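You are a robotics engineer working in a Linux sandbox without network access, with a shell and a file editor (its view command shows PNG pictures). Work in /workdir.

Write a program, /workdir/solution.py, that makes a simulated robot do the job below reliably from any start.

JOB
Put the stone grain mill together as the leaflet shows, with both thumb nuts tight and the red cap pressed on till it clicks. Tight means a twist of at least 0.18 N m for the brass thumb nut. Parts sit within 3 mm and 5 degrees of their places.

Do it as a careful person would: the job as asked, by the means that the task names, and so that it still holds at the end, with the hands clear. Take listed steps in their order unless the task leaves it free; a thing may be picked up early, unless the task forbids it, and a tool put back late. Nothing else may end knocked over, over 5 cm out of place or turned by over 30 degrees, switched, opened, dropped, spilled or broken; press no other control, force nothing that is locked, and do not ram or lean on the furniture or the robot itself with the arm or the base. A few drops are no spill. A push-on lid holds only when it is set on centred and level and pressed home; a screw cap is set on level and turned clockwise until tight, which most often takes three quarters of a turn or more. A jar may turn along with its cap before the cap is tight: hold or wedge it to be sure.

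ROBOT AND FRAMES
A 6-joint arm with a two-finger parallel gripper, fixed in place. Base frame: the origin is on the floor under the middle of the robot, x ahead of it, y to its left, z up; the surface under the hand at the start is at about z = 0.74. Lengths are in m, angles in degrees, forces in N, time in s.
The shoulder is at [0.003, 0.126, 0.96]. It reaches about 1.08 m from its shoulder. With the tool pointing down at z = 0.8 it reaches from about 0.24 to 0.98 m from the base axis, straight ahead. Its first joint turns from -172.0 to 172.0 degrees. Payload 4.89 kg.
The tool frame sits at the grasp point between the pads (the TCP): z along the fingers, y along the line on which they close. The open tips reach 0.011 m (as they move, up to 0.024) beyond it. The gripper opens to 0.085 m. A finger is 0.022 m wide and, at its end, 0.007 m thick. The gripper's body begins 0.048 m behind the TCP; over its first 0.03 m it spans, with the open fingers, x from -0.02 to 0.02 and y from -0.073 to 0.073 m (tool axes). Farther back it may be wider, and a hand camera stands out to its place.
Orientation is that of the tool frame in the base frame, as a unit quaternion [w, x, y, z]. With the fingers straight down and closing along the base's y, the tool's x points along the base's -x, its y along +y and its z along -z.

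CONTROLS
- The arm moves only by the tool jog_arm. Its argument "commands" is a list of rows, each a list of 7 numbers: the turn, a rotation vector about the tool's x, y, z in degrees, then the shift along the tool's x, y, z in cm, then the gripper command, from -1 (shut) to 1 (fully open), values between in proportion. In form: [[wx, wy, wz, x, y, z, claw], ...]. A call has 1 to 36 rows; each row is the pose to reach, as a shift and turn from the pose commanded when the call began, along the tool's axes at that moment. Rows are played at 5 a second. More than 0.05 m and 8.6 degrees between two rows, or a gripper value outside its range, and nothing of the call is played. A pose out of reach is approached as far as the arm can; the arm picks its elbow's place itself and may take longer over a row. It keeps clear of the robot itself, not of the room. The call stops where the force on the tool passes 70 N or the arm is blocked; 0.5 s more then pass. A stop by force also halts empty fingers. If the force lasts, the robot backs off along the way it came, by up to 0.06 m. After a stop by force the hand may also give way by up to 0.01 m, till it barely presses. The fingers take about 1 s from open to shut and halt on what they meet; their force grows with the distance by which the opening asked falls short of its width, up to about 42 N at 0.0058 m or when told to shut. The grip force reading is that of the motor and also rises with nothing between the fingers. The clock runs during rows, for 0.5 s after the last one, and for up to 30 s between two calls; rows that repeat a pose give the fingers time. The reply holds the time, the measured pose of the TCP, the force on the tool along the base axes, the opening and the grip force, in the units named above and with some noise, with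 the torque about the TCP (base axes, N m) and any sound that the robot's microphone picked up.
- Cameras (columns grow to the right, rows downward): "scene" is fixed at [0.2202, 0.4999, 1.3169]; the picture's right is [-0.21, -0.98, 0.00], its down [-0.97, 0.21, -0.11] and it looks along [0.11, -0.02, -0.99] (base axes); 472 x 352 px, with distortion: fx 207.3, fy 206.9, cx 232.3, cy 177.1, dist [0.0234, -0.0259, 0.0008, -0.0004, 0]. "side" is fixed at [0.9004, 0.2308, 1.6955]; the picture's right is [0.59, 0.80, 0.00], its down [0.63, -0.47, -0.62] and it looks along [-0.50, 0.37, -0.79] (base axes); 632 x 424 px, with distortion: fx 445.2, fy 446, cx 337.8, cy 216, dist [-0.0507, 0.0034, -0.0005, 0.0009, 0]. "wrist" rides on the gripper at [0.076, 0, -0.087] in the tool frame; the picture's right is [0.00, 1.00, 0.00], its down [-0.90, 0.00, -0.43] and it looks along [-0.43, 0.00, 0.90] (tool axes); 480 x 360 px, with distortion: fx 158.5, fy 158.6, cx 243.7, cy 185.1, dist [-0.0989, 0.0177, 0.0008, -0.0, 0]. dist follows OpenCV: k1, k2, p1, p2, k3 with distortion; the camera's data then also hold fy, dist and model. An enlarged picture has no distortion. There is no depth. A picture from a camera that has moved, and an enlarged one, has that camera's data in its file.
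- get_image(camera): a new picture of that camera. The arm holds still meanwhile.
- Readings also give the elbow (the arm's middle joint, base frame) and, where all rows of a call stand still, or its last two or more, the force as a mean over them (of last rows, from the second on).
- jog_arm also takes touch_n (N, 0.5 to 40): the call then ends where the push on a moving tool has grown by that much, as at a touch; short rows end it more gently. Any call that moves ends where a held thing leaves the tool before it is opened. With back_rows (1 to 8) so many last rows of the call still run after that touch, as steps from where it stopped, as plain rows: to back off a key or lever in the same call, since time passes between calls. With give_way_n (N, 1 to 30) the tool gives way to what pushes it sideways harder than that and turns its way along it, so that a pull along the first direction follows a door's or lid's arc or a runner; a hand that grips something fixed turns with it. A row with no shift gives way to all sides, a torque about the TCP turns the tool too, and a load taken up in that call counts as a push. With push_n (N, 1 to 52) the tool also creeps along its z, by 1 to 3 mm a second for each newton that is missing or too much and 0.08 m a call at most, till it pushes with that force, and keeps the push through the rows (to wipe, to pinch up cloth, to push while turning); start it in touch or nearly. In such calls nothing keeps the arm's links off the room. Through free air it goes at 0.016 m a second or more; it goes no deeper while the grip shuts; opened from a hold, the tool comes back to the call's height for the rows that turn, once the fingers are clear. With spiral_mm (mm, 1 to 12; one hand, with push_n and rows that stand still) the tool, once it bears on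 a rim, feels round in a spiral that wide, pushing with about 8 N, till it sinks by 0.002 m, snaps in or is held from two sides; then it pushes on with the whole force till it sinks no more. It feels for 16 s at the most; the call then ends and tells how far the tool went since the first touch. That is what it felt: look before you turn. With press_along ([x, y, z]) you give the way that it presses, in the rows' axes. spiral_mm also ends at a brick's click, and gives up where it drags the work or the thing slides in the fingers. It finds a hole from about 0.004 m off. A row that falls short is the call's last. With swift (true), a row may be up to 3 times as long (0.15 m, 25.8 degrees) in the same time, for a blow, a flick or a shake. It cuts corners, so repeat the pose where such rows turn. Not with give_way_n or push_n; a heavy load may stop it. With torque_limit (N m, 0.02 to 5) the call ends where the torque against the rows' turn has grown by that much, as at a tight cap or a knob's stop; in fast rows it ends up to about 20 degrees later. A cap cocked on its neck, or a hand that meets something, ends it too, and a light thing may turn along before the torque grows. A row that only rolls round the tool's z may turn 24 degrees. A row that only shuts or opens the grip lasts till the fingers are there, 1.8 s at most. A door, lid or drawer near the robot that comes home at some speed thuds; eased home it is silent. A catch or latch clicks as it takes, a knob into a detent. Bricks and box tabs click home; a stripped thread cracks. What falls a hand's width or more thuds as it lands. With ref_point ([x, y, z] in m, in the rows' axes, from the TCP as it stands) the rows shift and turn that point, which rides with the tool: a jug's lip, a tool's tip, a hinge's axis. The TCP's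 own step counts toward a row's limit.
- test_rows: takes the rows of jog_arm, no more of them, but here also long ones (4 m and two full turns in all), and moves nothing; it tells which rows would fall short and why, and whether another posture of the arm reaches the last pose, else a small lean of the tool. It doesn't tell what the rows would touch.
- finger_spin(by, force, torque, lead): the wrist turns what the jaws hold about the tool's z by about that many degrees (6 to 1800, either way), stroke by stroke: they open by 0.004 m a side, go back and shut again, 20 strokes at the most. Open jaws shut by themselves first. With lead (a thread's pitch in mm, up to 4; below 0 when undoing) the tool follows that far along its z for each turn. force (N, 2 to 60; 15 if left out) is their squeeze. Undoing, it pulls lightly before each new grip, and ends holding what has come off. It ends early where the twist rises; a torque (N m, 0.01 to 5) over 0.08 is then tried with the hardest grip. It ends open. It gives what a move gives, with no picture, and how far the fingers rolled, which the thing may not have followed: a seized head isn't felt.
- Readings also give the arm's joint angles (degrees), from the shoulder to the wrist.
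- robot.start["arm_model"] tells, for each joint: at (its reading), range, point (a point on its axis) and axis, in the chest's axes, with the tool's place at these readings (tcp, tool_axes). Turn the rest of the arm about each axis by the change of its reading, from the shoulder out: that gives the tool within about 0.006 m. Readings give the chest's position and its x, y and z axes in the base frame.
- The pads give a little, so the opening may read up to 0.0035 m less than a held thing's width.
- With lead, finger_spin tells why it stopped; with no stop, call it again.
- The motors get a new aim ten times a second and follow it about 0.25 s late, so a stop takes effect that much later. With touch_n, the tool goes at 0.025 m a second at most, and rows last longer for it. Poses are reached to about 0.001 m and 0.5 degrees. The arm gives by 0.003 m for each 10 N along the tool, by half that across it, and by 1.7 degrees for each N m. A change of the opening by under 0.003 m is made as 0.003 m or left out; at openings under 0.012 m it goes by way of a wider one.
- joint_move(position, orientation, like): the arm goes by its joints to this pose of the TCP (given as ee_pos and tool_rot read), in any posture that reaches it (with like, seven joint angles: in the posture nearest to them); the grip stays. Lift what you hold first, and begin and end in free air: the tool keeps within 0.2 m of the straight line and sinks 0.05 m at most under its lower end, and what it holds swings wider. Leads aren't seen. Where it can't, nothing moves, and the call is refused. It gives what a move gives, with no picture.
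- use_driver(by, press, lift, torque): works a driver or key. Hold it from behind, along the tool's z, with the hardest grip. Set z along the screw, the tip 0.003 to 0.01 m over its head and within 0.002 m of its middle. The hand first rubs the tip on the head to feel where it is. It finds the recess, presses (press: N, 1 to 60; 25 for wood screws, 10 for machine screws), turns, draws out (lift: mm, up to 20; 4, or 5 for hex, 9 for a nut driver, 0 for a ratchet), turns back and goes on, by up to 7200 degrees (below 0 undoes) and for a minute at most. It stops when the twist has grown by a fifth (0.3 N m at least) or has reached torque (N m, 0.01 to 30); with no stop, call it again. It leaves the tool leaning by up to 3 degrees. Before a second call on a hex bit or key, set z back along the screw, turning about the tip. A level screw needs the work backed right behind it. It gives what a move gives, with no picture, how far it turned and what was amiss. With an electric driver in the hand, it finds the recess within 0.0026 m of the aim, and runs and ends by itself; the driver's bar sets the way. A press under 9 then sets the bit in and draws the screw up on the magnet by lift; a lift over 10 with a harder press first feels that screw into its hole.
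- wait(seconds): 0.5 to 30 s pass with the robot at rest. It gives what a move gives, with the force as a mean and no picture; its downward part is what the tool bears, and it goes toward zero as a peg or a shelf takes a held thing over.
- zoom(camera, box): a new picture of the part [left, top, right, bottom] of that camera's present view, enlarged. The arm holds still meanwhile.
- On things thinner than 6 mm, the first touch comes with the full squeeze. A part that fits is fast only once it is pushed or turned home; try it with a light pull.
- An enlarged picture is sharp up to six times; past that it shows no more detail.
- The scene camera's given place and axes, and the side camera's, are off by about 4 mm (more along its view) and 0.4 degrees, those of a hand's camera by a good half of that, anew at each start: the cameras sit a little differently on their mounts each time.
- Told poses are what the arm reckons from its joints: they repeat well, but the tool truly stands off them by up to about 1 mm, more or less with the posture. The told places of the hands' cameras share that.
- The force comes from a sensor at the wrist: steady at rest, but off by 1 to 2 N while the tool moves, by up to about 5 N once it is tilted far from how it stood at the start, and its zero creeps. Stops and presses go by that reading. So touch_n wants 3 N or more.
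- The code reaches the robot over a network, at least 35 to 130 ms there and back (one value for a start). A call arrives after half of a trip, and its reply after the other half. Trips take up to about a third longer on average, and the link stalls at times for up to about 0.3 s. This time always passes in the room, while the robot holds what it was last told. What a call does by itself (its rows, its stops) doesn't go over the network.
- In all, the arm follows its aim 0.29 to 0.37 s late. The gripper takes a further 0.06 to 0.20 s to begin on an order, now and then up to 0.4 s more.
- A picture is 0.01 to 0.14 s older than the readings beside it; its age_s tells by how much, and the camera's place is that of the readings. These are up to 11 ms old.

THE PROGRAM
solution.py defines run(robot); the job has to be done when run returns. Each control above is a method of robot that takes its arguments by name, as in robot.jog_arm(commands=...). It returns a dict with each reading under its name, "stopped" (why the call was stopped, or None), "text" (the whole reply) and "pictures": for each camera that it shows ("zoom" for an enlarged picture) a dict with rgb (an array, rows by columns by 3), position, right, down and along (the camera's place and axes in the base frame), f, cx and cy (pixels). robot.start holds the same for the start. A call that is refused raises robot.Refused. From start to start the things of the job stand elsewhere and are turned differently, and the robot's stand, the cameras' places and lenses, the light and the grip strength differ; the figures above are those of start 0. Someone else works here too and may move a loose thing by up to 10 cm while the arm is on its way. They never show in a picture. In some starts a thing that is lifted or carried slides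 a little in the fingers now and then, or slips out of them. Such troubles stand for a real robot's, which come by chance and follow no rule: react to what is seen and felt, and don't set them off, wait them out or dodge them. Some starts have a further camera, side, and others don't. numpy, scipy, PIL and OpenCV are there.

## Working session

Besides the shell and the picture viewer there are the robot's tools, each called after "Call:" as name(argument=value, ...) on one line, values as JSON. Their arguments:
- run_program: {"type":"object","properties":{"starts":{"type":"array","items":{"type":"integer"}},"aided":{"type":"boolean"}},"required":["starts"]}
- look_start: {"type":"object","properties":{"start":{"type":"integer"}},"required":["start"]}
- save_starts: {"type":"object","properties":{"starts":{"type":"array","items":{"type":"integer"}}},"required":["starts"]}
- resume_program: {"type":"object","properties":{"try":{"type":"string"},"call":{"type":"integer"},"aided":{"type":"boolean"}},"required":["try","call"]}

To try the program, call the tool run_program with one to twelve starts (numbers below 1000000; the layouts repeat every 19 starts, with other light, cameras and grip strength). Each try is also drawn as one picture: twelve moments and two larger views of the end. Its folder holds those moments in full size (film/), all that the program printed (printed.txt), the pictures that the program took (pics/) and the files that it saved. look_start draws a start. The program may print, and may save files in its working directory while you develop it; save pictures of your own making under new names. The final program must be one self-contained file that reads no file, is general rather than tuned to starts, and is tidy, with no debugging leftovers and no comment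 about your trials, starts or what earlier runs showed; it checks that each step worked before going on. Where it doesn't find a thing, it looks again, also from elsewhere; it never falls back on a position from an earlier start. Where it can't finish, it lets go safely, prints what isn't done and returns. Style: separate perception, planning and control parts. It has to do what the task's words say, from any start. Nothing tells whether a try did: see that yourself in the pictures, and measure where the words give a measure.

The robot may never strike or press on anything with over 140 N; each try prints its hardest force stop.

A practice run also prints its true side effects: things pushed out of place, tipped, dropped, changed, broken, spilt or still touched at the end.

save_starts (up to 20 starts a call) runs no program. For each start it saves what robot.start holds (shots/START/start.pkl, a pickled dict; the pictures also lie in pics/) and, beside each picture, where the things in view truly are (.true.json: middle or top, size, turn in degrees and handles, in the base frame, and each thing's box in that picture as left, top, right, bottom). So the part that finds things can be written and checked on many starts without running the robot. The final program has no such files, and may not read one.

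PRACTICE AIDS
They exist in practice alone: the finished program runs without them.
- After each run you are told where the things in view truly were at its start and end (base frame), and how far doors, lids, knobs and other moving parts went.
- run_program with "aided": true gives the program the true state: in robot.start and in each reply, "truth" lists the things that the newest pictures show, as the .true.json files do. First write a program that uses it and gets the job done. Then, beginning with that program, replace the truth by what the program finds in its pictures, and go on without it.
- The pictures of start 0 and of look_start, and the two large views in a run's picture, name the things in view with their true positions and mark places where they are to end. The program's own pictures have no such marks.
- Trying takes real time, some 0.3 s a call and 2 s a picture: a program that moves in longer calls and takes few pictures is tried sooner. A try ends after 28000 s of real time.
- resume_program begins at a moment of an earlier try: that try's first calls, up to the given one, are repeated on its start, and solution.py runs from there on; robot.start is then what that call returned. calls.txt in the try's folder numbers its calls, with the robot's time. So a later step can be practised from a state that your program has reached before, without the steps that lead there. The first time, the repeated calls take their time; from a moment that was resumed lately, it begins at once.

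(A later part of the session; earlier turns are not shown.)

```bash
cd /workdir && cat src/e_scene.py src/f_kinematics.py
```

```text
# ======================================================================================
# Perception: what stands where
# ======================================================================================

class Thing:
    """Something in the room. Its pose is kept relative to what bears it: the room (None), the stand or the arm."""

    def __init__(self, model):
        self.model, self.local, self.bearer, self.missing = model, None, None, True

    @property
    def pose(self):
        return self.local if self.bearer is None else self.bearer.pose @ self.local

    @property
    def middle(self):
        return carry(self.pose, self.model.body.middle)

    def put(self, pose, bearer=None):
        self.local, self.bearer, self.missing = pose if bearer is None else inv(bearer.pose) @ pose, bearer, False


def solids_of(things):
    return [(thing.model.body, thing.pose) for thing in things]


class Find(namedtuple("Find", "model pose edges paint shown")):
    """A fitted pose, how well the pictures bear out its edges and its paints, and what share of it they show."""

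    @property
    def sure(self):
        return self.edges > 0.5 and self.paint > 0.25 and self.shown > 0.2

    @property
    def score(self):
        return np.nan_to_num(self.edges) + 0.3 * self.paint


def best_of(finds):
    return max(finds, key=lambda find: find.score)


def examine(model, pose, views, spreads, reach=0.0, pivot=None, others=(), belief=None):
    """Fit a model with the first of the spreads, or with a later, looser one that does clearly better."""
    pivot = shift(*model.body.middle) if pivot is None else pivot
    best, support = None, np.nan
    for spread in spreads:
        fitted, edges = fit(model, pose, views, spread, reach, pivot, others, belief=belief)
        if best is None or edges > support + 0.025:
            best, support = fitted, edges
    shown = max(len(Sighting(view, model, best, others)) for view in views) / sum(len(edge[0]) for edge in model.edges)
    return Find(model, best, support, paint_support(model, best, views, others), shown)


# Turns by which a part may be mistaken from afar.
LOOKALIKES = {SPINDLE: (22, 45, 67), RUNNER: range(15, 180, 15)}


class Scene:
    """The things of the job, as last seen."""

    RESTING = leeway(4, 4, 0.8, 0.3, 0.3, 5), leeway(4, 4, 4, 4, 4, 5)

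    def __init__(self):
        self.camera = Camera()
        self.fixtures = self.board, self.table, self.leaflet = Thing(BOARD), Thing(TABLE), Thing(LEAFLET)
        self.board.local = shift(z=TABLE_HEIGHT + 11 * MM)
        self.stand, self.holder = Thing(STAND), Thing(HOLDER)
        self.parts = [Thing(model) for model in (DRAWER, BUSH, BED, SPINDLE, RING, RUNNER, CASING, HOPPER,
                                                 SLEEVE, SLEEVE, BRIDGE, NUT, NUT, CRANK, CAP)]

    @property
    def ground(self):
        return self.board.pose[2, 3]

    @property
    def loose(self):
        """The things that stand by themselves, found or not."""
        return [thing for thing in (self.stand, self.holder, *self.parts) if thing.bearer is None]

    @property
    def missing(self):
        return [thing for thing in self.loose if thing.missing]

    @property
    def mill(self):
        return [self.stand, *[part for part in self.parts if part.bearer is self.stand]]

    def standing(self, *without):
        """Everything with a known place that isn't in the hand."""
        return [thing for thing in (*self.fixtures, self.stand, self.holder, *self.parts)
                if thing.bearer in (None, self.stand) and not (thing.bearer or thing).missing and thing not in without]

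    def hiding(self, *without):
        return solids_of(self.standing(self.board, self.table, *without))

    def find_board(self, views, base):
        """Look for the board all round the robot's base. Its y is made to point away from the robot."""
        mosaic = Mosaic(views, base[:2] - 1.1, base[:2] + 1.1, self.ground, cell=6 * MM)
        find = best_of([examine(BOARD, pose, views, [leeway(10, 10, 3, 0, 0, 3)], 10 * MM)
                        for pose in mosaic.likely_poses(BOARD, 0, 4)])
        if find.edges > 0.45 and find.paint > 0.3:
            self._set_board(max(BOARD.turned(find.pose), key=lambda pose: pose[:3, 1] @ (pose[:3, 3] - base)))

    def _set_board(self, pose):
        self.board.put(pose)
        self.table.put(pose)

    def refit_board(self, views, z_spread):
        """Correct the board's pose, and take its colour as the measure for all others."""
        self._set_board(fit(BOARD, self.board.pose, views, leeway(8, 8, z_spread, 0, 0, 2), 10 * MM)[0])
        points = carry(self.board.pose, grid(spaced(-0.4, 0.4, 0.02), spaced(-0.15, 0.15, 0.02), [0]))
        colours = [view.sample(view.pixels(points))[view.shows(points)] for view in views]
        self.camera.board_colour = np.median(np.vstack(colours), axis=0)

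    def find_leaflet(self, views):
        behind, yaw = carry(self.board.pose, np.array([0, 0.3, -7 * MM])), heading(self.board.pose)
        mosaic = Mosaic(views, behind[:2] - 0.7, behind[:2] + 0.7, behind[2], cell=5 * MM)
        find = best_of([examine(LEAFLET, pose, views, [leeway(12, 12, 2, 0, 0, 5)], 15 * MM)
                        for pose in mosaic.likely_poses(LEAFLET, 0, 12, (yaw - 40, yaw + 40))])
        if find.edges > 0.6:
            self.leaflet.put(find.pose)

    def calibrate(self, views):
        """Find the camera's true place, the stand's front and the board's height from views all round the stand."""
        for reach in (8 * MM, 0.0):
            pose, _ = fit(STAND, self.stand.pose, views, leeway(6, 6, 6, 0.1, 0.1, 2), reach, camera=self.camera)
            find = best_of([examine(STAND, pose @ turn("z", yaw), views, [leeway(2, 2, 2, 0.1, 0.1, 1)])
                            for yaw in (0, 180)])
            self.stand.put(find.pose)
        if find.sure:
            self._set_board(shift(z=find.pose[2, 3] - self.ground) @ self.board.pose)
        self.stand.missing = not find.sure

    def search(self, views, things, near=None):
        """Look for missing things near a point, or all over the board."""
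        corners = carry(self.board.pose, grid([-0.48, 0.48], [-0.22, 0.26], [0])) if near is None else [near - 0.2, near + 0.2]
        mosaic = Mosaic(views, np.min(corners, axis=0)[:2], np.max(corners, axis=0)[:2], self.ground)
        others, finds = self.hiding(self.holder), []
        for model in dict.fromkeys(thing.model for thing in things):
            poses = [pose for rest in range(len(model.rests)) for pose in mosaic.likely_poses(model, rest, 5)]
            if model is SPINDLE and not self.holder.missing:
                poses = [self.holder.pose @ shift(z=4 * MM) @ turn("z", yaw) for yaw in (0, 22, 45, 67)]
            finds += [examine(model, pose, views, self.RESTING, 4 * MM, others=others) for pose in poses]
        for find in sorted(finds, key=lambda find: -find.score):
            wanted = [thing for thing in things if thing.missing and thing.model is find.model]
            if wanted and find.sure and self._has_room(find):
                wanted[0].put(find.pose)

    def _has_room(self, find):
        """Whether a find is clear of the things already known; the holder's holes may take a part."""
        points = carry(find.pose, find.model.body.skin(5 * MM))
        known = self.hiding(self.holder) if find.model in (SPINDLE, CRANK) else self.hiding()
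        return all(np.mean(body.distance(points, MM, pose) < 0) < 0.03 and
                   norm(carry(pose, body.middle) - points.mean(axis=0)) > 8 * MM for body, pose in known)

    def confirm(self, thing, views, reach=6 * MM):
        """Correct the pose of a loose thing from new views; it counts as missing if they show it elsewhere."""
        others = self.hiding(thing, self.holder)
        find = examine(thing.model, thing.pose, views, self.RESTING, reach, others=others)
        find = best_of([find, *[examine(thing.model, find.pose @ about(thing.model.body.middle, turn("z", yaw)), views,
                                        self.RESTING, others=others) for yaw in LOOKALIKES.get(thing.model, ())]])
        thing.missing = not (find.edges > 0.5 and find.paint > 0.1)
        if not thing.missing:
            thing.put(find.pose)
        return not thing.missing

    def review(self, view, around):
        """Mark as missing the loose things near a point that the view should show plainly, and doesn't."""
        for thing in self.loose:
            if not thing.missing and norm((thing.middle - around)[:2]) < 0.22 and thing is not self.holder:
                find = examine(thing.model, thing.pose, [view], [leeway(2, 2, 1, 0.3, 0.3, 2)], 3 * MM,
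                               others=self.hiding(thing, self.holder))
                thing.missing = find.shown > 0.4 and find.score < 0.42

    def confirm_mill(self, wide, close, guide):
        """Correct the stand's pose from wide views, then the pose of the guiding part from close ones."""
        stand = self.stand
        level, others = shift(*stand.pose[:2, 3], self.ground) @ turn("z", heading(stand.pose)), self.hiding(stand)
        find = examine(STAND, level, wide + close, [leeway(3, 3, 0.5, 0.05, 0.05, 2)], others=others)
        if not find.edges > 0.45:
            find = examine(STAND, level, wide, [leeway(6, 6, 0.5, 0.05, 0.05, 4)], 12 * MM, others=others)
        stand.missing = not find.edges > 0.4
        if stand.missing:
            return False
        stand.put(find.pose)
        if guide is not stand:
            spread = leeway(0.6, 0.6, 0.5, 0.3, 0.3, 4) if guide.model is SPINDLE else leeway(0.7, 0.7, 0.5, 0.1, 0.1, 0)
            find = examine(guide.model, guide.pose, close, [spread], 4 * MM, SAME, self.hiding(guide))
            if find.edges > 0.4:
                guide.put(find.pose, stand)
        return True
# ======================================================================================
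# Planning: the arm's joints and what the arm has to keep clear of
# ======================================================================================

class Kinematics:
    """The arm's joints: the base turn, three parallel joints, and the two joints of the wrist."""

    COMFORT = np.array([[-100, 118], [-50, 100], [14, 152], [45, 225], [25, 155], [-168, 168]])
    # The robot's mast stands behind the arm: base turns, and how far the upper arm may lean back at them.
    MAST = (20, 26, 70, 100, 118), (-50, -13, -12, -3, 5)

    def __init__(self, start):
        model = start["arm_model"]
        used = [0, 1, 3, 4, 5, 6]
        points, axes = np.array(model["point"])[used], np.array(model["axis"])[used]
        self.root = points[0] + np.array(start["chest position"])
        self.upper, self.fore = norm(np.cross(np.diff(points[1:4], axis=0), axes[1]), axis=1)
        self.wrist = abs((points[5] - points[4]) @ axes[4])
        self.aside = (points[4] - points[0]) @ axes[1]
        self.tool = (np.array(model["tcp"]) - points[4]) @ axes[5]

    @staticmethod
    def _axes(base):
        zero = np.zeros_like(base)
        return np.stack([np.cos(base), np.sin(base), zero], -1), np.stack([-np.sin(base), np.cos(base), zero], -1)

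    def chain(self, joints):
        """Tool poses, and points along the forearm and wrist, for rows of joint angles."""
        base, lift, elbow, pitch, swing, roll = np.transpose(joints) * DEGREE
        out, side = self._axes(base)

        def leaning(angle):
            return np.sin(angle)[:, None] * out + np.cos(angle)[:, None] * UP

        links = [self.root + self.upper * leaning(lift) + share * self.fore * leaning(lift + elbow)
                 for share in np.linspace(0, 1, 7)]
        links += [links[-1] + share * self.aside * side for share in (0.5, 1, 1.2)]
        link = leaning(lift + elbow - pitch + np.pi / 2)
        links += [links[-2] + share * self.wrist * link for share in (0.5, 1)]
        z = np.cos(swing)[:, None] * side + np.sin(swing)[:, None] * leaning(lift + elbow - pitch + np.pi)
        x = -np.cos(roll)[:, None] * link - np.sin(roll)[:, None] * np.cross(z, link)
        poses = np.tile(SAME, (len(base), 1, 1))
        poses[:, :3] = np.stack([x, np.cross(z, x), z, links[-1] + self.tool * z], -1)
        return poses, np.stack(links, 1)

    def solve(self, poses):
        """Joint angles (elbow up) for a stack of tool poses; NaN where out of reach."""
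        poses = np.asarray(poses)
        x, z = poses[:, :3, 0], poses[:, :3, 2]
        centre = poses[:, :3, 3] - self.tool * z - self.root
        with np.errstate(invalid="ignore"):
            base = np.arctan2(centre[:, 1], centre[:, 0]) - np.arcsin(self.aside / norm(centre[:, :2], axis=1))
            out, side = self._axes(base)
            swing = np.arccos(np.sum(z * side, axis=1))
            slope = np.pi / 2 - np.arctan2(np.sum(z * out, axis=1), -z[:, 2])
            link = np.sin(slope)[:, None] * out + np.cos(slope)[:, None] * UP
            centre = centre - self.wrist * link
            ahead, above = np.sum(centre * out, axis=1), centre[:, 2]
            squares = ahead ** 2 + above ** 2 - self.upper ** 2 - self.fore ** 2
            elbow = np.arccos(squares / (2 * self.upper * self.fore))
        lift = np.arctan2(ahead, above) - np.arctan2(self.fore * np.sin(elbow), self.upper + self.fore * np.cos(elbow))
        roll = np.arctan2(-np.sum(x * np.cross(z, link), axis=1), -np.sum(x * link, axis=1))
        return np.stack([base, lift, elbow, lift + elbow + np.pi / 2 - slope, swing, roll], -1) / DEGREE

    def strain(self, joints):
        """A cost for each row of joint angles: small in the middle of their ranges, infinite outside."""
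        base, lift, elbow, pitch = joints.T[:4]
        tucked = 152 - 0.7 * (lift + elbow - pitch - 30) - elbow
        slack = np.c_[np.minimum(joints - self.COMFORT[:, 0], self.COMFORT[:, 1] - joints),
                      2 * (lift - np.interp(base, *self.MAST)), 2 * tucked]
        cost = 0.5 * np.sum(np.maximum(1 - slack / 20, 0) ** 2, axis=1)
        return np.where((slack >= 0).all(axis=1), cost, np.inf)

    def sweep(self, first, last):
        """Tool poses, close enough to be rows of a move, as the joints turn evenly from one pose to another."""
        ends = self.solve([first, last])
        count = int(np.abs(ends[1] - ends[0]).max() / 7) + 1
        while True:
            poses = self.chain(np.linspace(*ends, count + 1))[0]
            steps = np.array([step_between(*pair) for pair in zip(poses, poses[1:])])
            excess = max(norm(steps[:, :3], axis=1).max() / 0.025, norm(steps[:, 3:], axis=1).max() / (7.5 * DEGREE))
            if excess <= 1:
                return list(poses[1:])
            count = int(count * excess) + 1


AMPLE = 10 * MM


def gaps_to(things, points, margins):
    """For each set of points and each thing: how far the points stay beyond their margins, up to AMPLE."""
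    gaps = np.full((len(points), len(things)), AMPLE)
    matters = np.max(margins) + AMPLE
    spread = components(SAME, points)
    low, high = spread.min(axis=2).T - matters, spread.max(axis=2).T + matters
    for index, (body, pose) in enumerate(solids_of(things)):
        middle, half = carry(pose, body.middle), np.abs(pose[:3, :3]) @ (body.high - body.middle)
        near = ((low < middle + half) & (high > middle - half)).all(axis=1)
        if near.any():
            gaps[near, index] = np.minimum((body.distance(points[near], matters, pose) - margins).min(axis=1), AMPLE)
    return gaps


@lru_cache(maxsize=100)
def hand_probes(opening):
    """Points on the hand, denser towards the fingertips, and the margin that each has to keep."""
    body = hand_body(opening)
    fine, coarse = body.skin(4 * MM), body.skin(11 * MM)
    points = np.vstack([fine[fine[:, 2] > 0], coarse[coarse[:, 2] <= 0]])
    return points, 0.5 * MM + 0.03 * (body.high[2] - points[:, 2] - 10 * MM).clip(0)
```

```bash
cd /workdir && cat src/g_planner.py
```

```text
# ======================================================================================
# Planning: the leaflet's steps, and how to hold each part and get it to its place
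# ======================================================================================

class Step(namedtuple("Step", "model x y z entry guide drop", defaults=(STAND, 0))):
    """One step of the leaflet, in mm in the stand's frame: the part and its place, the height at which it first
    meets the mill, the part that guides it there, and how far above its place it has to be let go."""

    @property
    def place(self):
        return shift(self.x * MM, self.y * MM, self.z * MM)

    @property
    def focus(self):
        """The middle of what has to be seen to line the part up."""
        heights = {DRAWER: 40, BUSH: PLATE, BED: PLATE, SPINDLE: 73, CASING: PLATE, HOPPER: 119, BRIDGE: POST_TOP}
        return np.array([self.x, -70 if self.model is DRAWER else 0, heights.get(self.model, self.entry - 10)]) * MM

    @property
    def radius(self):
        return {DRAWER: 60, BUSH: 40, BED: 60, CASING: 70, HOPPER: 65, BRIDGE: 85}.get(self.model, 25) * MM


SPINDLE_TOP = 222
STEPS = (
    Step(DRAWER, 0, -25, 8, PLATE),
    Step(BUSH, 0, 0, 48, PLATE),
    Step(BED, 0, 0, 62, 74),
    Step(SPINDLE, 0, 0, 54, 82, BUSH),
    Step(RING, 0, 0, 74, SPINDLE_TOP, SPINDLE, 9.5),
    Step(RUNNER, 0, 0, 83, SPINDLE_TOP, SPINDLE),
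    Step(CASING, 0, 0, 62, SPINDLE_TOP),
    Step(HOPPER, 0, 0, 115, SPINDLE_TOP, CASING),
    *[Step(SLEEVE, x, 0, 122, POST_TOP) for x in POSTS],
    Step(BRIDGE, 0, 0, 172, SPINDLE_TOP),
    *[Step(NUT, x, 0, 184, POST_TOP, STAND, 6) for x in POSTS],
    Step(CRANK, 0, 0, 184, SPINDLE_TOP, SPINDLE),
    Step(CAP, 0, 0, 212, SPINDLE_TOP, SPINDLE, 5),
)
# How far from home the flour catcher is let go, and how far out its front is level with the stand's.
DRAWER_LET_GO, DRAWER_MOUTH = 37 * MM, 88.2 * MM
DRAWER_CORNER = np.array([34, 43.2, 0]) * MM


def drawer_entry(home):
    """Poses that bring the flour catcher's front into its narrow opening: one lower corner goes in first,
    is laid on the floor and then against the wall, and the rest is swung in after it."""
    stages = ((-2.5, -6, 2.5, 4.5, 4), (-2.5, 3, 2.5, 4.5, 4), (-2.5, 3, -0.8, 4.5, 4), (-2.5, 4.2, -0.8, 0, 4),
              (1.8, 4.2, -0.5, 0, 4), (1.8, 4.2, -0.5, 0, 0), (0, 10, 0.8, 0, 0), (0, 7, 0.8, 0, 0))
    return [home @ shift(x * MM, y * MM - DRAWER_MOUTH, z * MM) @ about(DRAWER_CORNER, turn("z", yaw) @ turn("x", pitch))
            for x, y, z, pitch, yaw in stages]



class Hold:
    """Where the pads take a part, in mm in its frame: from above and closing along y, but turned by yaw and roll.

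    Their corners may reach `depth` below the centre and, for a part that lies on its side, `aside` beside it.
    """

    def __init__(self, x, y, z, width, depth, yaw=0, roll=0, aside=None, cost=0.0):
        self.at = shift(x * MM, y * MM, z * MM) @ turn("z", yaw) @ turn("x", roll)
        self.width, self.depth, self.aside, self.cost = width * MM, depth * MM, aside and aside * MM, cost
        self.wide = min(self.width + 13 * MM, OPEN)
        self.loose = min(self.width + 9 * MM, OPEN)

    def grips(self, lean):
        """The two tool poses, in the part's frame, that take it with a lean about the line of closing."""
        sin, cos = abs(np.sin(lean * DEGREE)), np.cos(lean * DEGREE)
        across = np.linspace(-1, 1, 45) * PAD_HALF_WIDTH
        inset = (self.depth - sin * (PAD_HALF_WIDTH - across)) / cos
        if self.aside:
            inset = np.minimum(inset, (self.aside - cos * (PAD_HALF_WIDTH + across)) / sin)
        best = np.argmax(np.minimum(inset, PAD_HALF_WIDTH - np.abs(across)) - 0.01 * np.abs(across))
        anchor = shift(np.sign(lean) * across[best], 0, inset[best] - tip_reach(self.width))
        return [self.at @ turn("z", yaw) @ turn("y", 180 + lean) @ anchor for yaw in (0, 180)]

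    def centred(self, thing, tool):
        """The pose that a thing takes as the fingers close on it."""
        pose = min(thing.model.turned(thing.pose), key=lambda pose: norm((pose @ self.at - tool)[:3, 3]))
        return shift(*-carry(inv(tool) @ pose, self.at[:3, 3])[1] * tool[:3, 1]) @ pose

    @property
    def leans(self):
        return (35, -35, 45, -45, 55, -55) if self.aside else (0, 8, -8, 16, -16, 25, -25, 32, -38, 40, 48)


HOLDS = {
    STAND: [Hold(x, 0, 108, 17.8, 12, yaw) for x in POSTS for yaw in (0, 90)],
    DRAWER: [Hold(0, -31, 24, 67.4, 14, yaw=90)],
    BUSH: [Hold(0, 0, 20.5, 28, 5)],
    BED: [Hold(0, 0, 12, 59.6, 6.5), *[Hold(0, 0, 12, 71.6, 6.5, yaw, cost=0.1) for yaw in (90, 55, 125)]],
    SPINDLE: [Hold(0, 0, 145, 9.8, 14)],
    RING: [Hold(0, 0, 6.2, 24.8, 4.8)],
    RUNNER: [Hold(0, 0, 26, 28.8, 6.5, yaw) for yaw in (0, 45, 90, 135)],
    CASING: [Hold(0, 44.75, 50, 10, 8)],
    HOPPER: [Hold(0, 49, 47, 3, 6)],
    SLEEVE: [Hold(0, 0, 41, 17.8, 9)],
    BRIDGE: [Hold(0, 0, 7, 28, 5)],
    NUT: [Hold(0, 0, 10, 27.6, 5)],
    CRANK: [Hold(24, 0, 24, 15.8, 5), Hold(89, 0, 50, 25.2, 14, yaw=90, aside=11, cost=0.3),
            *[Hold(x, 0, 24, 6, 8, roll=roll, cost=x / 500) for x in (55, 35) for roll in (90, -90)]],
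    CAP: [Hold(0, 0, 8, 23.8, 5)],
}


@lru_cache(maxsize=None)
def grips_for(model):
    """(cost, hold, tool pose in the part's frame) for all the ways to take a part, the handiest first."""
    options = []
    for hold in HOLDS[model]:
        sides = (0,) if model.period < 360 and not hold.at[:2, 3].any() else (0, 0.3 * (model is DRAWER))
        options += [(hold.cost + side + max(lean / 100, -lean / 50), hold, grip)
                    for lean in hold.leans for side, grip in zip(sides, hold.grips(lean))
                    if model.body.distance(carry(grip, hand_probes(hold.loose)[0])).min() >= 0]
    return sorted(options, key=lambda option: option[0])


# The poses in which a part may be let go, the shifts from there that lead back out into free air,
# and the things that the part has to keep off on that way.
Seat = namedtuple("Seat", "poses way avoid")
# A tool pose, its cost, and the loose parts that stand in its way.
Reach = namedtuple("Reach", "cost tool blockers")
Transfer = namedtuple("Transfer", "cost hold tool blockers")
OUT_OF_REACH = Reach(np.inf, None, [])


def upwards(height):
    return [z * UP for z in spaced(0, height, 25 * MM)]


class Planner:
    """Chooses grips, places and routes that the arm can reach and that keep clear of the scene."""

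    HOVER, FLIGHT = 50 * MM, 90 * MM

    def __init__(self, kinematics, scene, arm):
        self.kinematics, self.scene, self.arm = kinematics, scene, arm

    def seat(self, step, guide=None):
        """The seat for a step; if a guide other than the stand is given, right on the axis of its top."""
        place = self.scene.stand.pose @ step.place
        if guide and guide.model is not STAND:
            top = carry(guide.pose, guide.model.height * UP)
            place = shift(*top[:2], place[2, 3]) @ turn("z", heading(place))
            if guide.model is SPINDLE:
                place = place @ turn("z", (heading(guide.pose) - heading(place) + 45) % 90 - 45)
        avoid = self.scene.standing(self.scene.board, *self.scene.mill)
        if step.model is DRAWER:
            way = np.array([[0, 0, 0], [0, -25, 0], [7, -48, -6], [-3, -58, 0], [4, -58, -4], [0, -58, 50]]) * MM
            return Seat([place @ shift(0, -DRAWER_LET_GO, 0.8 * MM)], list(way @ place[:3, :3].T), avoid)
        rise = (step.entry + 10 - step.z - step.drop) * MM
        return Seat(step.model.turned(place @ shift(z=step.drop * MM)), upwards(rise), avoid)

    def _best(self, tools, way, checks):
        """The best of some tool poses. Each check names points on the tool, their margins and things to keep off."""
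        tools = np.array([tool for tool in tools if abs(tool[2, 1]) < 0.25 and tool[2, 2] < -0.5])
        if not len(tools):
            return OUT_OF_REACH
        poses = np.array([shift(*offset) @ tools for offset in way]).swapaxes(0, 1)
        joints = self.kinematics.solve(poses.reshape(-1, 4, 4)).reshape(len(tools), len(way), 6)
        costs = self.kinematics.strain(joints.reshape(-1, 6)).reshape(len(tools), -1).max(axis=1)
        costs += 0.1 * angle_between(tools[:, :3, 0], self.arm.pose[:3, 0]).clip(0, 45) / 45
        best = OUT_OF_REACH
        for index in np.argsort(costs + 1e-4 * np.abs(joints[:, 0, 5])):
            cost, blockers = costs[index], []
            links = self.kinematics.chain(joints[index])[1], 65 * MM, self.scene.standing()
            for points, margins, things in [*checks, links]:
                if not cost < best.cost - 0.01:
                    break
                points = points if points.ndim == 3 else carry(poses[index], points)
                gaps = gaps_to(things, points, margins).min(axis=0)
                blockers += [thing for thing, gap in zip(things, gaps) if gap < 0 and thing not in blockers]
                cost += 0.3 * np.sum((1 - gaps / AMPLE).clip(0, 1.2) ** 2) + 2 * np.sum(gaps < 0)
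                if any(thing.bearer or thing not in self.scene.parts for thing in blockers):
                    cost = np.inf
            if cost < best.cost - 0.01:
                best = Reach(cost, tools[index], blockers)
        return best

    def taking(self, thing, hold, grip):
        others = self.scene.standing(thing)
        return self._best([pose @ grip for pose in thing.model.turned(thing.pose)], upwards(self.HOVER),
                          [(*hand_probes(hold.width), others), (*hand_probes(hold.wide), others)])

    def giving(self, thing, hold, grip, seat):
        others = self.scene.standing(thing)
        part = carry(inv(grip), thing.model.body.skin(6 * MM)), 2 * MM, [t for t in seat.avoid if t is not thing]
        return self._best([pose @ grip for pose in seat.poses], seat.way,
                          [(*hand_probes(hold.width), others), (*hand_probes(hold.loose), others), part])

    def transfer(self, thing, seat):
        """The best way to take a thing so that it can be put in the seat; None if there is none."""
        best = Transfer(np.inf, None, None, [])
        for penalty, hold, grip in grips_for(thing.model):
            if penalty > best.cost:
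                break
            take = self.taking(thing, hold, grip)
            give = self.giving(thing, hold, grip, seat) if penalty + take.cost < best.cost else OUT_OF_REACH
            if penalty + take.cost + give.cost < best.cost:
                best = Transfer(penalty + take.cost + give.cost, hold, take.tool, take.blockers + give.blockers)
        return best if best.hold else None

    def pushing(self, step):
        """The tool pose in which the shut fingertips rest against the knob of the flour catcher when it is home."""
        knob = self.scene.stand.pose @ step.place @ shift(0, -62 * MM, 18.5 * MM)
        tools = [knob @ grip for grip in Hold(0, -11, 0, 0, 5, yaw=90).grips(0)]
        way = [out * -knob[:3, 1] + up * UP for out, up in ((0, 0), (DRAWER_LET_GO + 6 * MM, 0), (6 * MM, self.HOVER))]
        return self._best(tools, way, [(*hand_probes(0), self.scene.standing(self.scene.parts[0]))]).tool

    def over(self, step, hold, part=None, room=25 * MM):
        """The upright tool pose in which the fingers take a hold on a part in its place; None if out of reach."""
        tools = [pose @ hold.grips(0)[0] for pose in step.model.turned(self.scene.stand.pose @ step.place)]
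        return self._best(tools, upwards(room), [(*hand_probes(hold.wide), self.scene.standing(part))]).tool

    def stand_suits(self, pose):
        """Whether, with the stand in that pose, the flour catcher can be slid in and both nuts can be turned."""
        stand, drawer, here = self.scene.stand, self.scene.parts[0], self.scene.stand.pose
        stand.put(pose)
        suits = (all(self.over(step, *HOLDS[NUT], room=50 * MM) is not None for step in STEPS if step.model is NUT) and
                 any(self.giving(drawer, hold, grip, self.seat(STEPS[0])).tool is not None
                     for _, hold, grip in grips_for(DRAWER)[:6]))
        stand.put(here)
        return suits

    def stand_move(self):
        """The nearest place that suits the stand well and that it can be slid to; None if there is none."""
        stand = self.scene.stand
        moves = [move for move in grid(*[np.linspace(-1, 1, 7)] * 2, np.linspace(-1, 1, 7)) if norm(move[:2]) < 1.01]
        for x, y, yaw in sorted(moves, key=norm):
            short, pose = (stand.pose @ nudge(share * np.array([42 * MM * x, 42 * MM * y, 0, 0, 0, 21 * DEGREE * yaw]))
                           for share in (0.75, 1))
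            if self.stand_suits(short) and self.stand_suits(pose):
                seat = Seat([pose], [0 * UP], self.scene.standing(self.scene.board, stand))
                transfer = self.transfer(stand, seat)
                if transfer and not transfer.blockers:
                    return seat
        return None

    def parkings(self, thing):
        """Free places where a part may wait, the roomiest first."""
        scene, model = self.scene, thing.model
        avoid = scene.standing(scene.board, thing)
        if scene.parts[0].bearer is not scene.stand and model is not DRAWER:
            avoid.append(Thing(CORRIDOR))
            avoid[-1].put(scene.stand.pose)
        if model in (SPINDLE, CRANK):
            hole = scene.holder.pose @ (shift(z=4 * MM) if model is SPINDLE else shift(56.2 * MM, 0, 4 * MM))
            yield Seat([hole @ turn("z", yaw) for yaw in range(0, 360, 15)], upwards(30 * MM),
                       [other for other in avoid if other is not scene.holder])
        if model is SPINDLE:
            return
        rests = model.rests[1:] if model is CRANK else model.rests[:1]
        inside = BOARD.body.high[:2] - 0.6 * model.body.radius - 10 * MM
        spots = carry(scene.board.pose, grid(spaced(-inside[0], inside[0], 0.02), spaced(-inside[1], inside[1], 0.02), [0]))
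        room = np.min([body.distance(spots + 10 * MM * UP, 0.2, pose)
                       for body, pose in solids_of(other for other in avoid if other is not scene.table)], axis=0)
        merit = np.minimum(room - model.body.radius, 0.05) - 0.03 * norm(spots - thing.middle, axis=1)
        merit -= 0.15 * np.abs(norm((spots - self.kinematics.root)[:, :2], axis=1) - 0.58)
        for _ in range(8):
            spot = spots[np.argmax(merit)]
            merit[norm(spots - spot, axis=1) < 0.05] = -np.inf
            yield Seat([shift(*spot) @ turn("z", yaw) @ shift(*-carry(rest, model.body.middle) * [1, 1, 0]) @ rest
                        for rest in rests for yaw in range(0, 360, 15)], upwards(25 * MM), avoid)

    def detour(self, thing, goal=None):
        """A waiting place that a thing can be taken to and, if a goal is given, taken on from; None if there is none."""
        goals = [goal, next(self.parkings(thing))] if thing.model is CRANK else [goal]
        for parking in self.parkings(thing):
            single = [parking._replace(poses=[pose]) for pose in parking.poses]
            for seat in single if goal and thing.model.period else [parking]:
                there = self.transfer(thing, seat)
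                if there and not there.blockers and (not goal or self._leads_on(thing, seat.poses[0], goals)):
                    return seat
        return None

    def _leads_on(self, thing, pose, goals):
        here, thing.local = thing.local, pose
        onward = [self.transfer(thing, goal) for goal in goals]
        thing.local = here
        return any(transfer and transfer.cost < 2 for transfer in onward)

    def probes(self, opening, held):
        points, margins = hand_probes(opening)
        if held:
            skin = carry(held.local, held.model.body.skin(8 * MM))
            points, margins = np.vstack([points, skin]), np.r_[margins, np.full(len(skin), MM)]
        return points, margins

    def _gaps(self, poses, probes):
        things = self.scene.standing()
        links = self.kinematics.chain(self.kinematics.solve(poses))[1]
        return np.minimum(gaps_to(things, carry(poses, probes[0]), probes[1]), gaps_to(things, links, 65 * MM))

    def reachable(self, poses):
        return np.isfinite(self.kinematics.strain(self.kinematics.solve(poses)))

    def raised(self, pose, rise):
        """The pose higher up, and as much nearer or farther as the arm's reach asks; None if that's no help."""
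        inwards = unit((self.kinematics.root - pose[:3, 3]) * [1, 1, 0])
        poses = np.array([shift(*rise * UP + pull * inwards) @ pose for pull in sorted(spaced(-0.3, 0.3, 0.015), key=abs)])
        return next(iter(poses[self.reachable(poses)]), None) if rise > 0 else pose

    def route(self, start, goal, opening, held):
        """Rows that lead from one tool pose to another clear of everything; None if no such way is found."""
        probes = self.probes(opening, held)
        ends = np.array([start, goal])
        if np.isnan(self.kinematics.solve(ends)).any():
            return None
        needed = np.minimum(self._gaps(ends, probes).min(axis=0), AMPLE) - 2 * MM
        lowest = carry(ends, probes[0])[..., 2].min(axis=1) - self.scene.ground
        near = norm((start - goal)[:2, 3]) < 0.12 and angle_between(start[:3, 0], goal[:3, 0]) < 30
        for level in [-1, lowest.max()] * bool(near) + list(self.FLIGHT + 0.04 * np.arange(8)):
            vias = [start, self.raised(start, level - lowest[0]), self.raised(goal, level - lowest[1]), goal]
            if any(via is None for via in vias):
                continue
            legs = [self.kinematics.sweep(*pair) for pair in zip(vias, vias[1:]) if pair[0] is not pair[1]]
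            poses = np.vstack(legs)
            if self.reachable(poses[1:]).all() and (self._gaps(poses, probes) > needed).all():
                return [row for leg in legs for row in leg + leg[-1:]]
        return None

    def viewpoint(self, target, height, way, down):
        """A tool pose from whose camera the target lies along about that way, with `down` down in the picture."""
        outwards = unit((target - self.kinematics.root) * [1, 1, 0])
        for pull in (0, 0.15, 0.3, 0.5, 0.75, 1.1):
            z = unit(way + pull * outwards)
            y = unit(np.cross(down, z))
            for roll in (0, 20, -20, 45, -45, 90, -90):
                pose = np.eye(4)
                pose[:3, :3] = np.c_[np.cross(y, z), y, z]
                pose = pose @ turn("z", roll) @ turn("y", 9)
                pose[:3, 3] = target + z * height / z[2] - pose[:3, :3] @ CAMERA_IN_HAND
                if self.reachable([pose])[0]:
                    return pose
        return None

    def outlooks(self, tool, opening, held, thing, focus, radius):
        """Up to two poses near the tool's, turned like it and apart from each other, that show a thing round a focus."""
        offsets = np.array([[reach * np.cos(angle), reach * np.sin(angle), rise] for rise in (0.005, 0.04, 0.09, 0.17)
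                            for reach, count in ((0, 1), (0.025, 8), (0.055, 8), (0.095, 8), (0.15, 8))
                            for angle in np.linspace(0, 2 * np.pi, count, endpoint=False)])
        poses = np.array([shift(*offset) @ tool for offset in offsets])
        usable = self.reachable(poses)
        usable[usable] = self._gaps(poses[usable], self.probes(opening, held)).min(axis=1, initial=AMPLE) > 3 * MM
        points = carry(thing.pose, np.vstack([edge[0] for edge in thing.model.edges]))
        points = points[norm(points - focus, axis=1) < radius][::2]
        merit = np.full(len(poses), -np.inf)
        for index in np.flatnonzero(usable):
            lens = poses[index] @ LENS
            bodies = [(hand_body(opening), poses[index]), *self.scene.hiding(self.scene.holder)]
            bodies += [(held.model.body, poses[index] @ held.local)] if held else []
            hidden = np.any([body.hides(carry(inv(at), points), carry(inv(at), lens[:3, 3])) for body, at in bodies], axis=0)
            aside = angle_between(focus - lens[:3, 3], lens[:3, 2])
            merit[index] = 1 - hidden.mean() - 1.5 * norm(offsets[index]) - max(aside - 36, 0) / 20
        best = np.argmax(merit)
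        sight = unit(focus - carry(poses[best], CAMERA_IN_HAND))
        second = merit + 6 * np.minimum(norm(np.cross(offsets - offsets[best], sight), axis=1), 0.045)
        return [poses[index] for index in dict.fromkeys((np.argmax(second), best)) if usable[index]]
```

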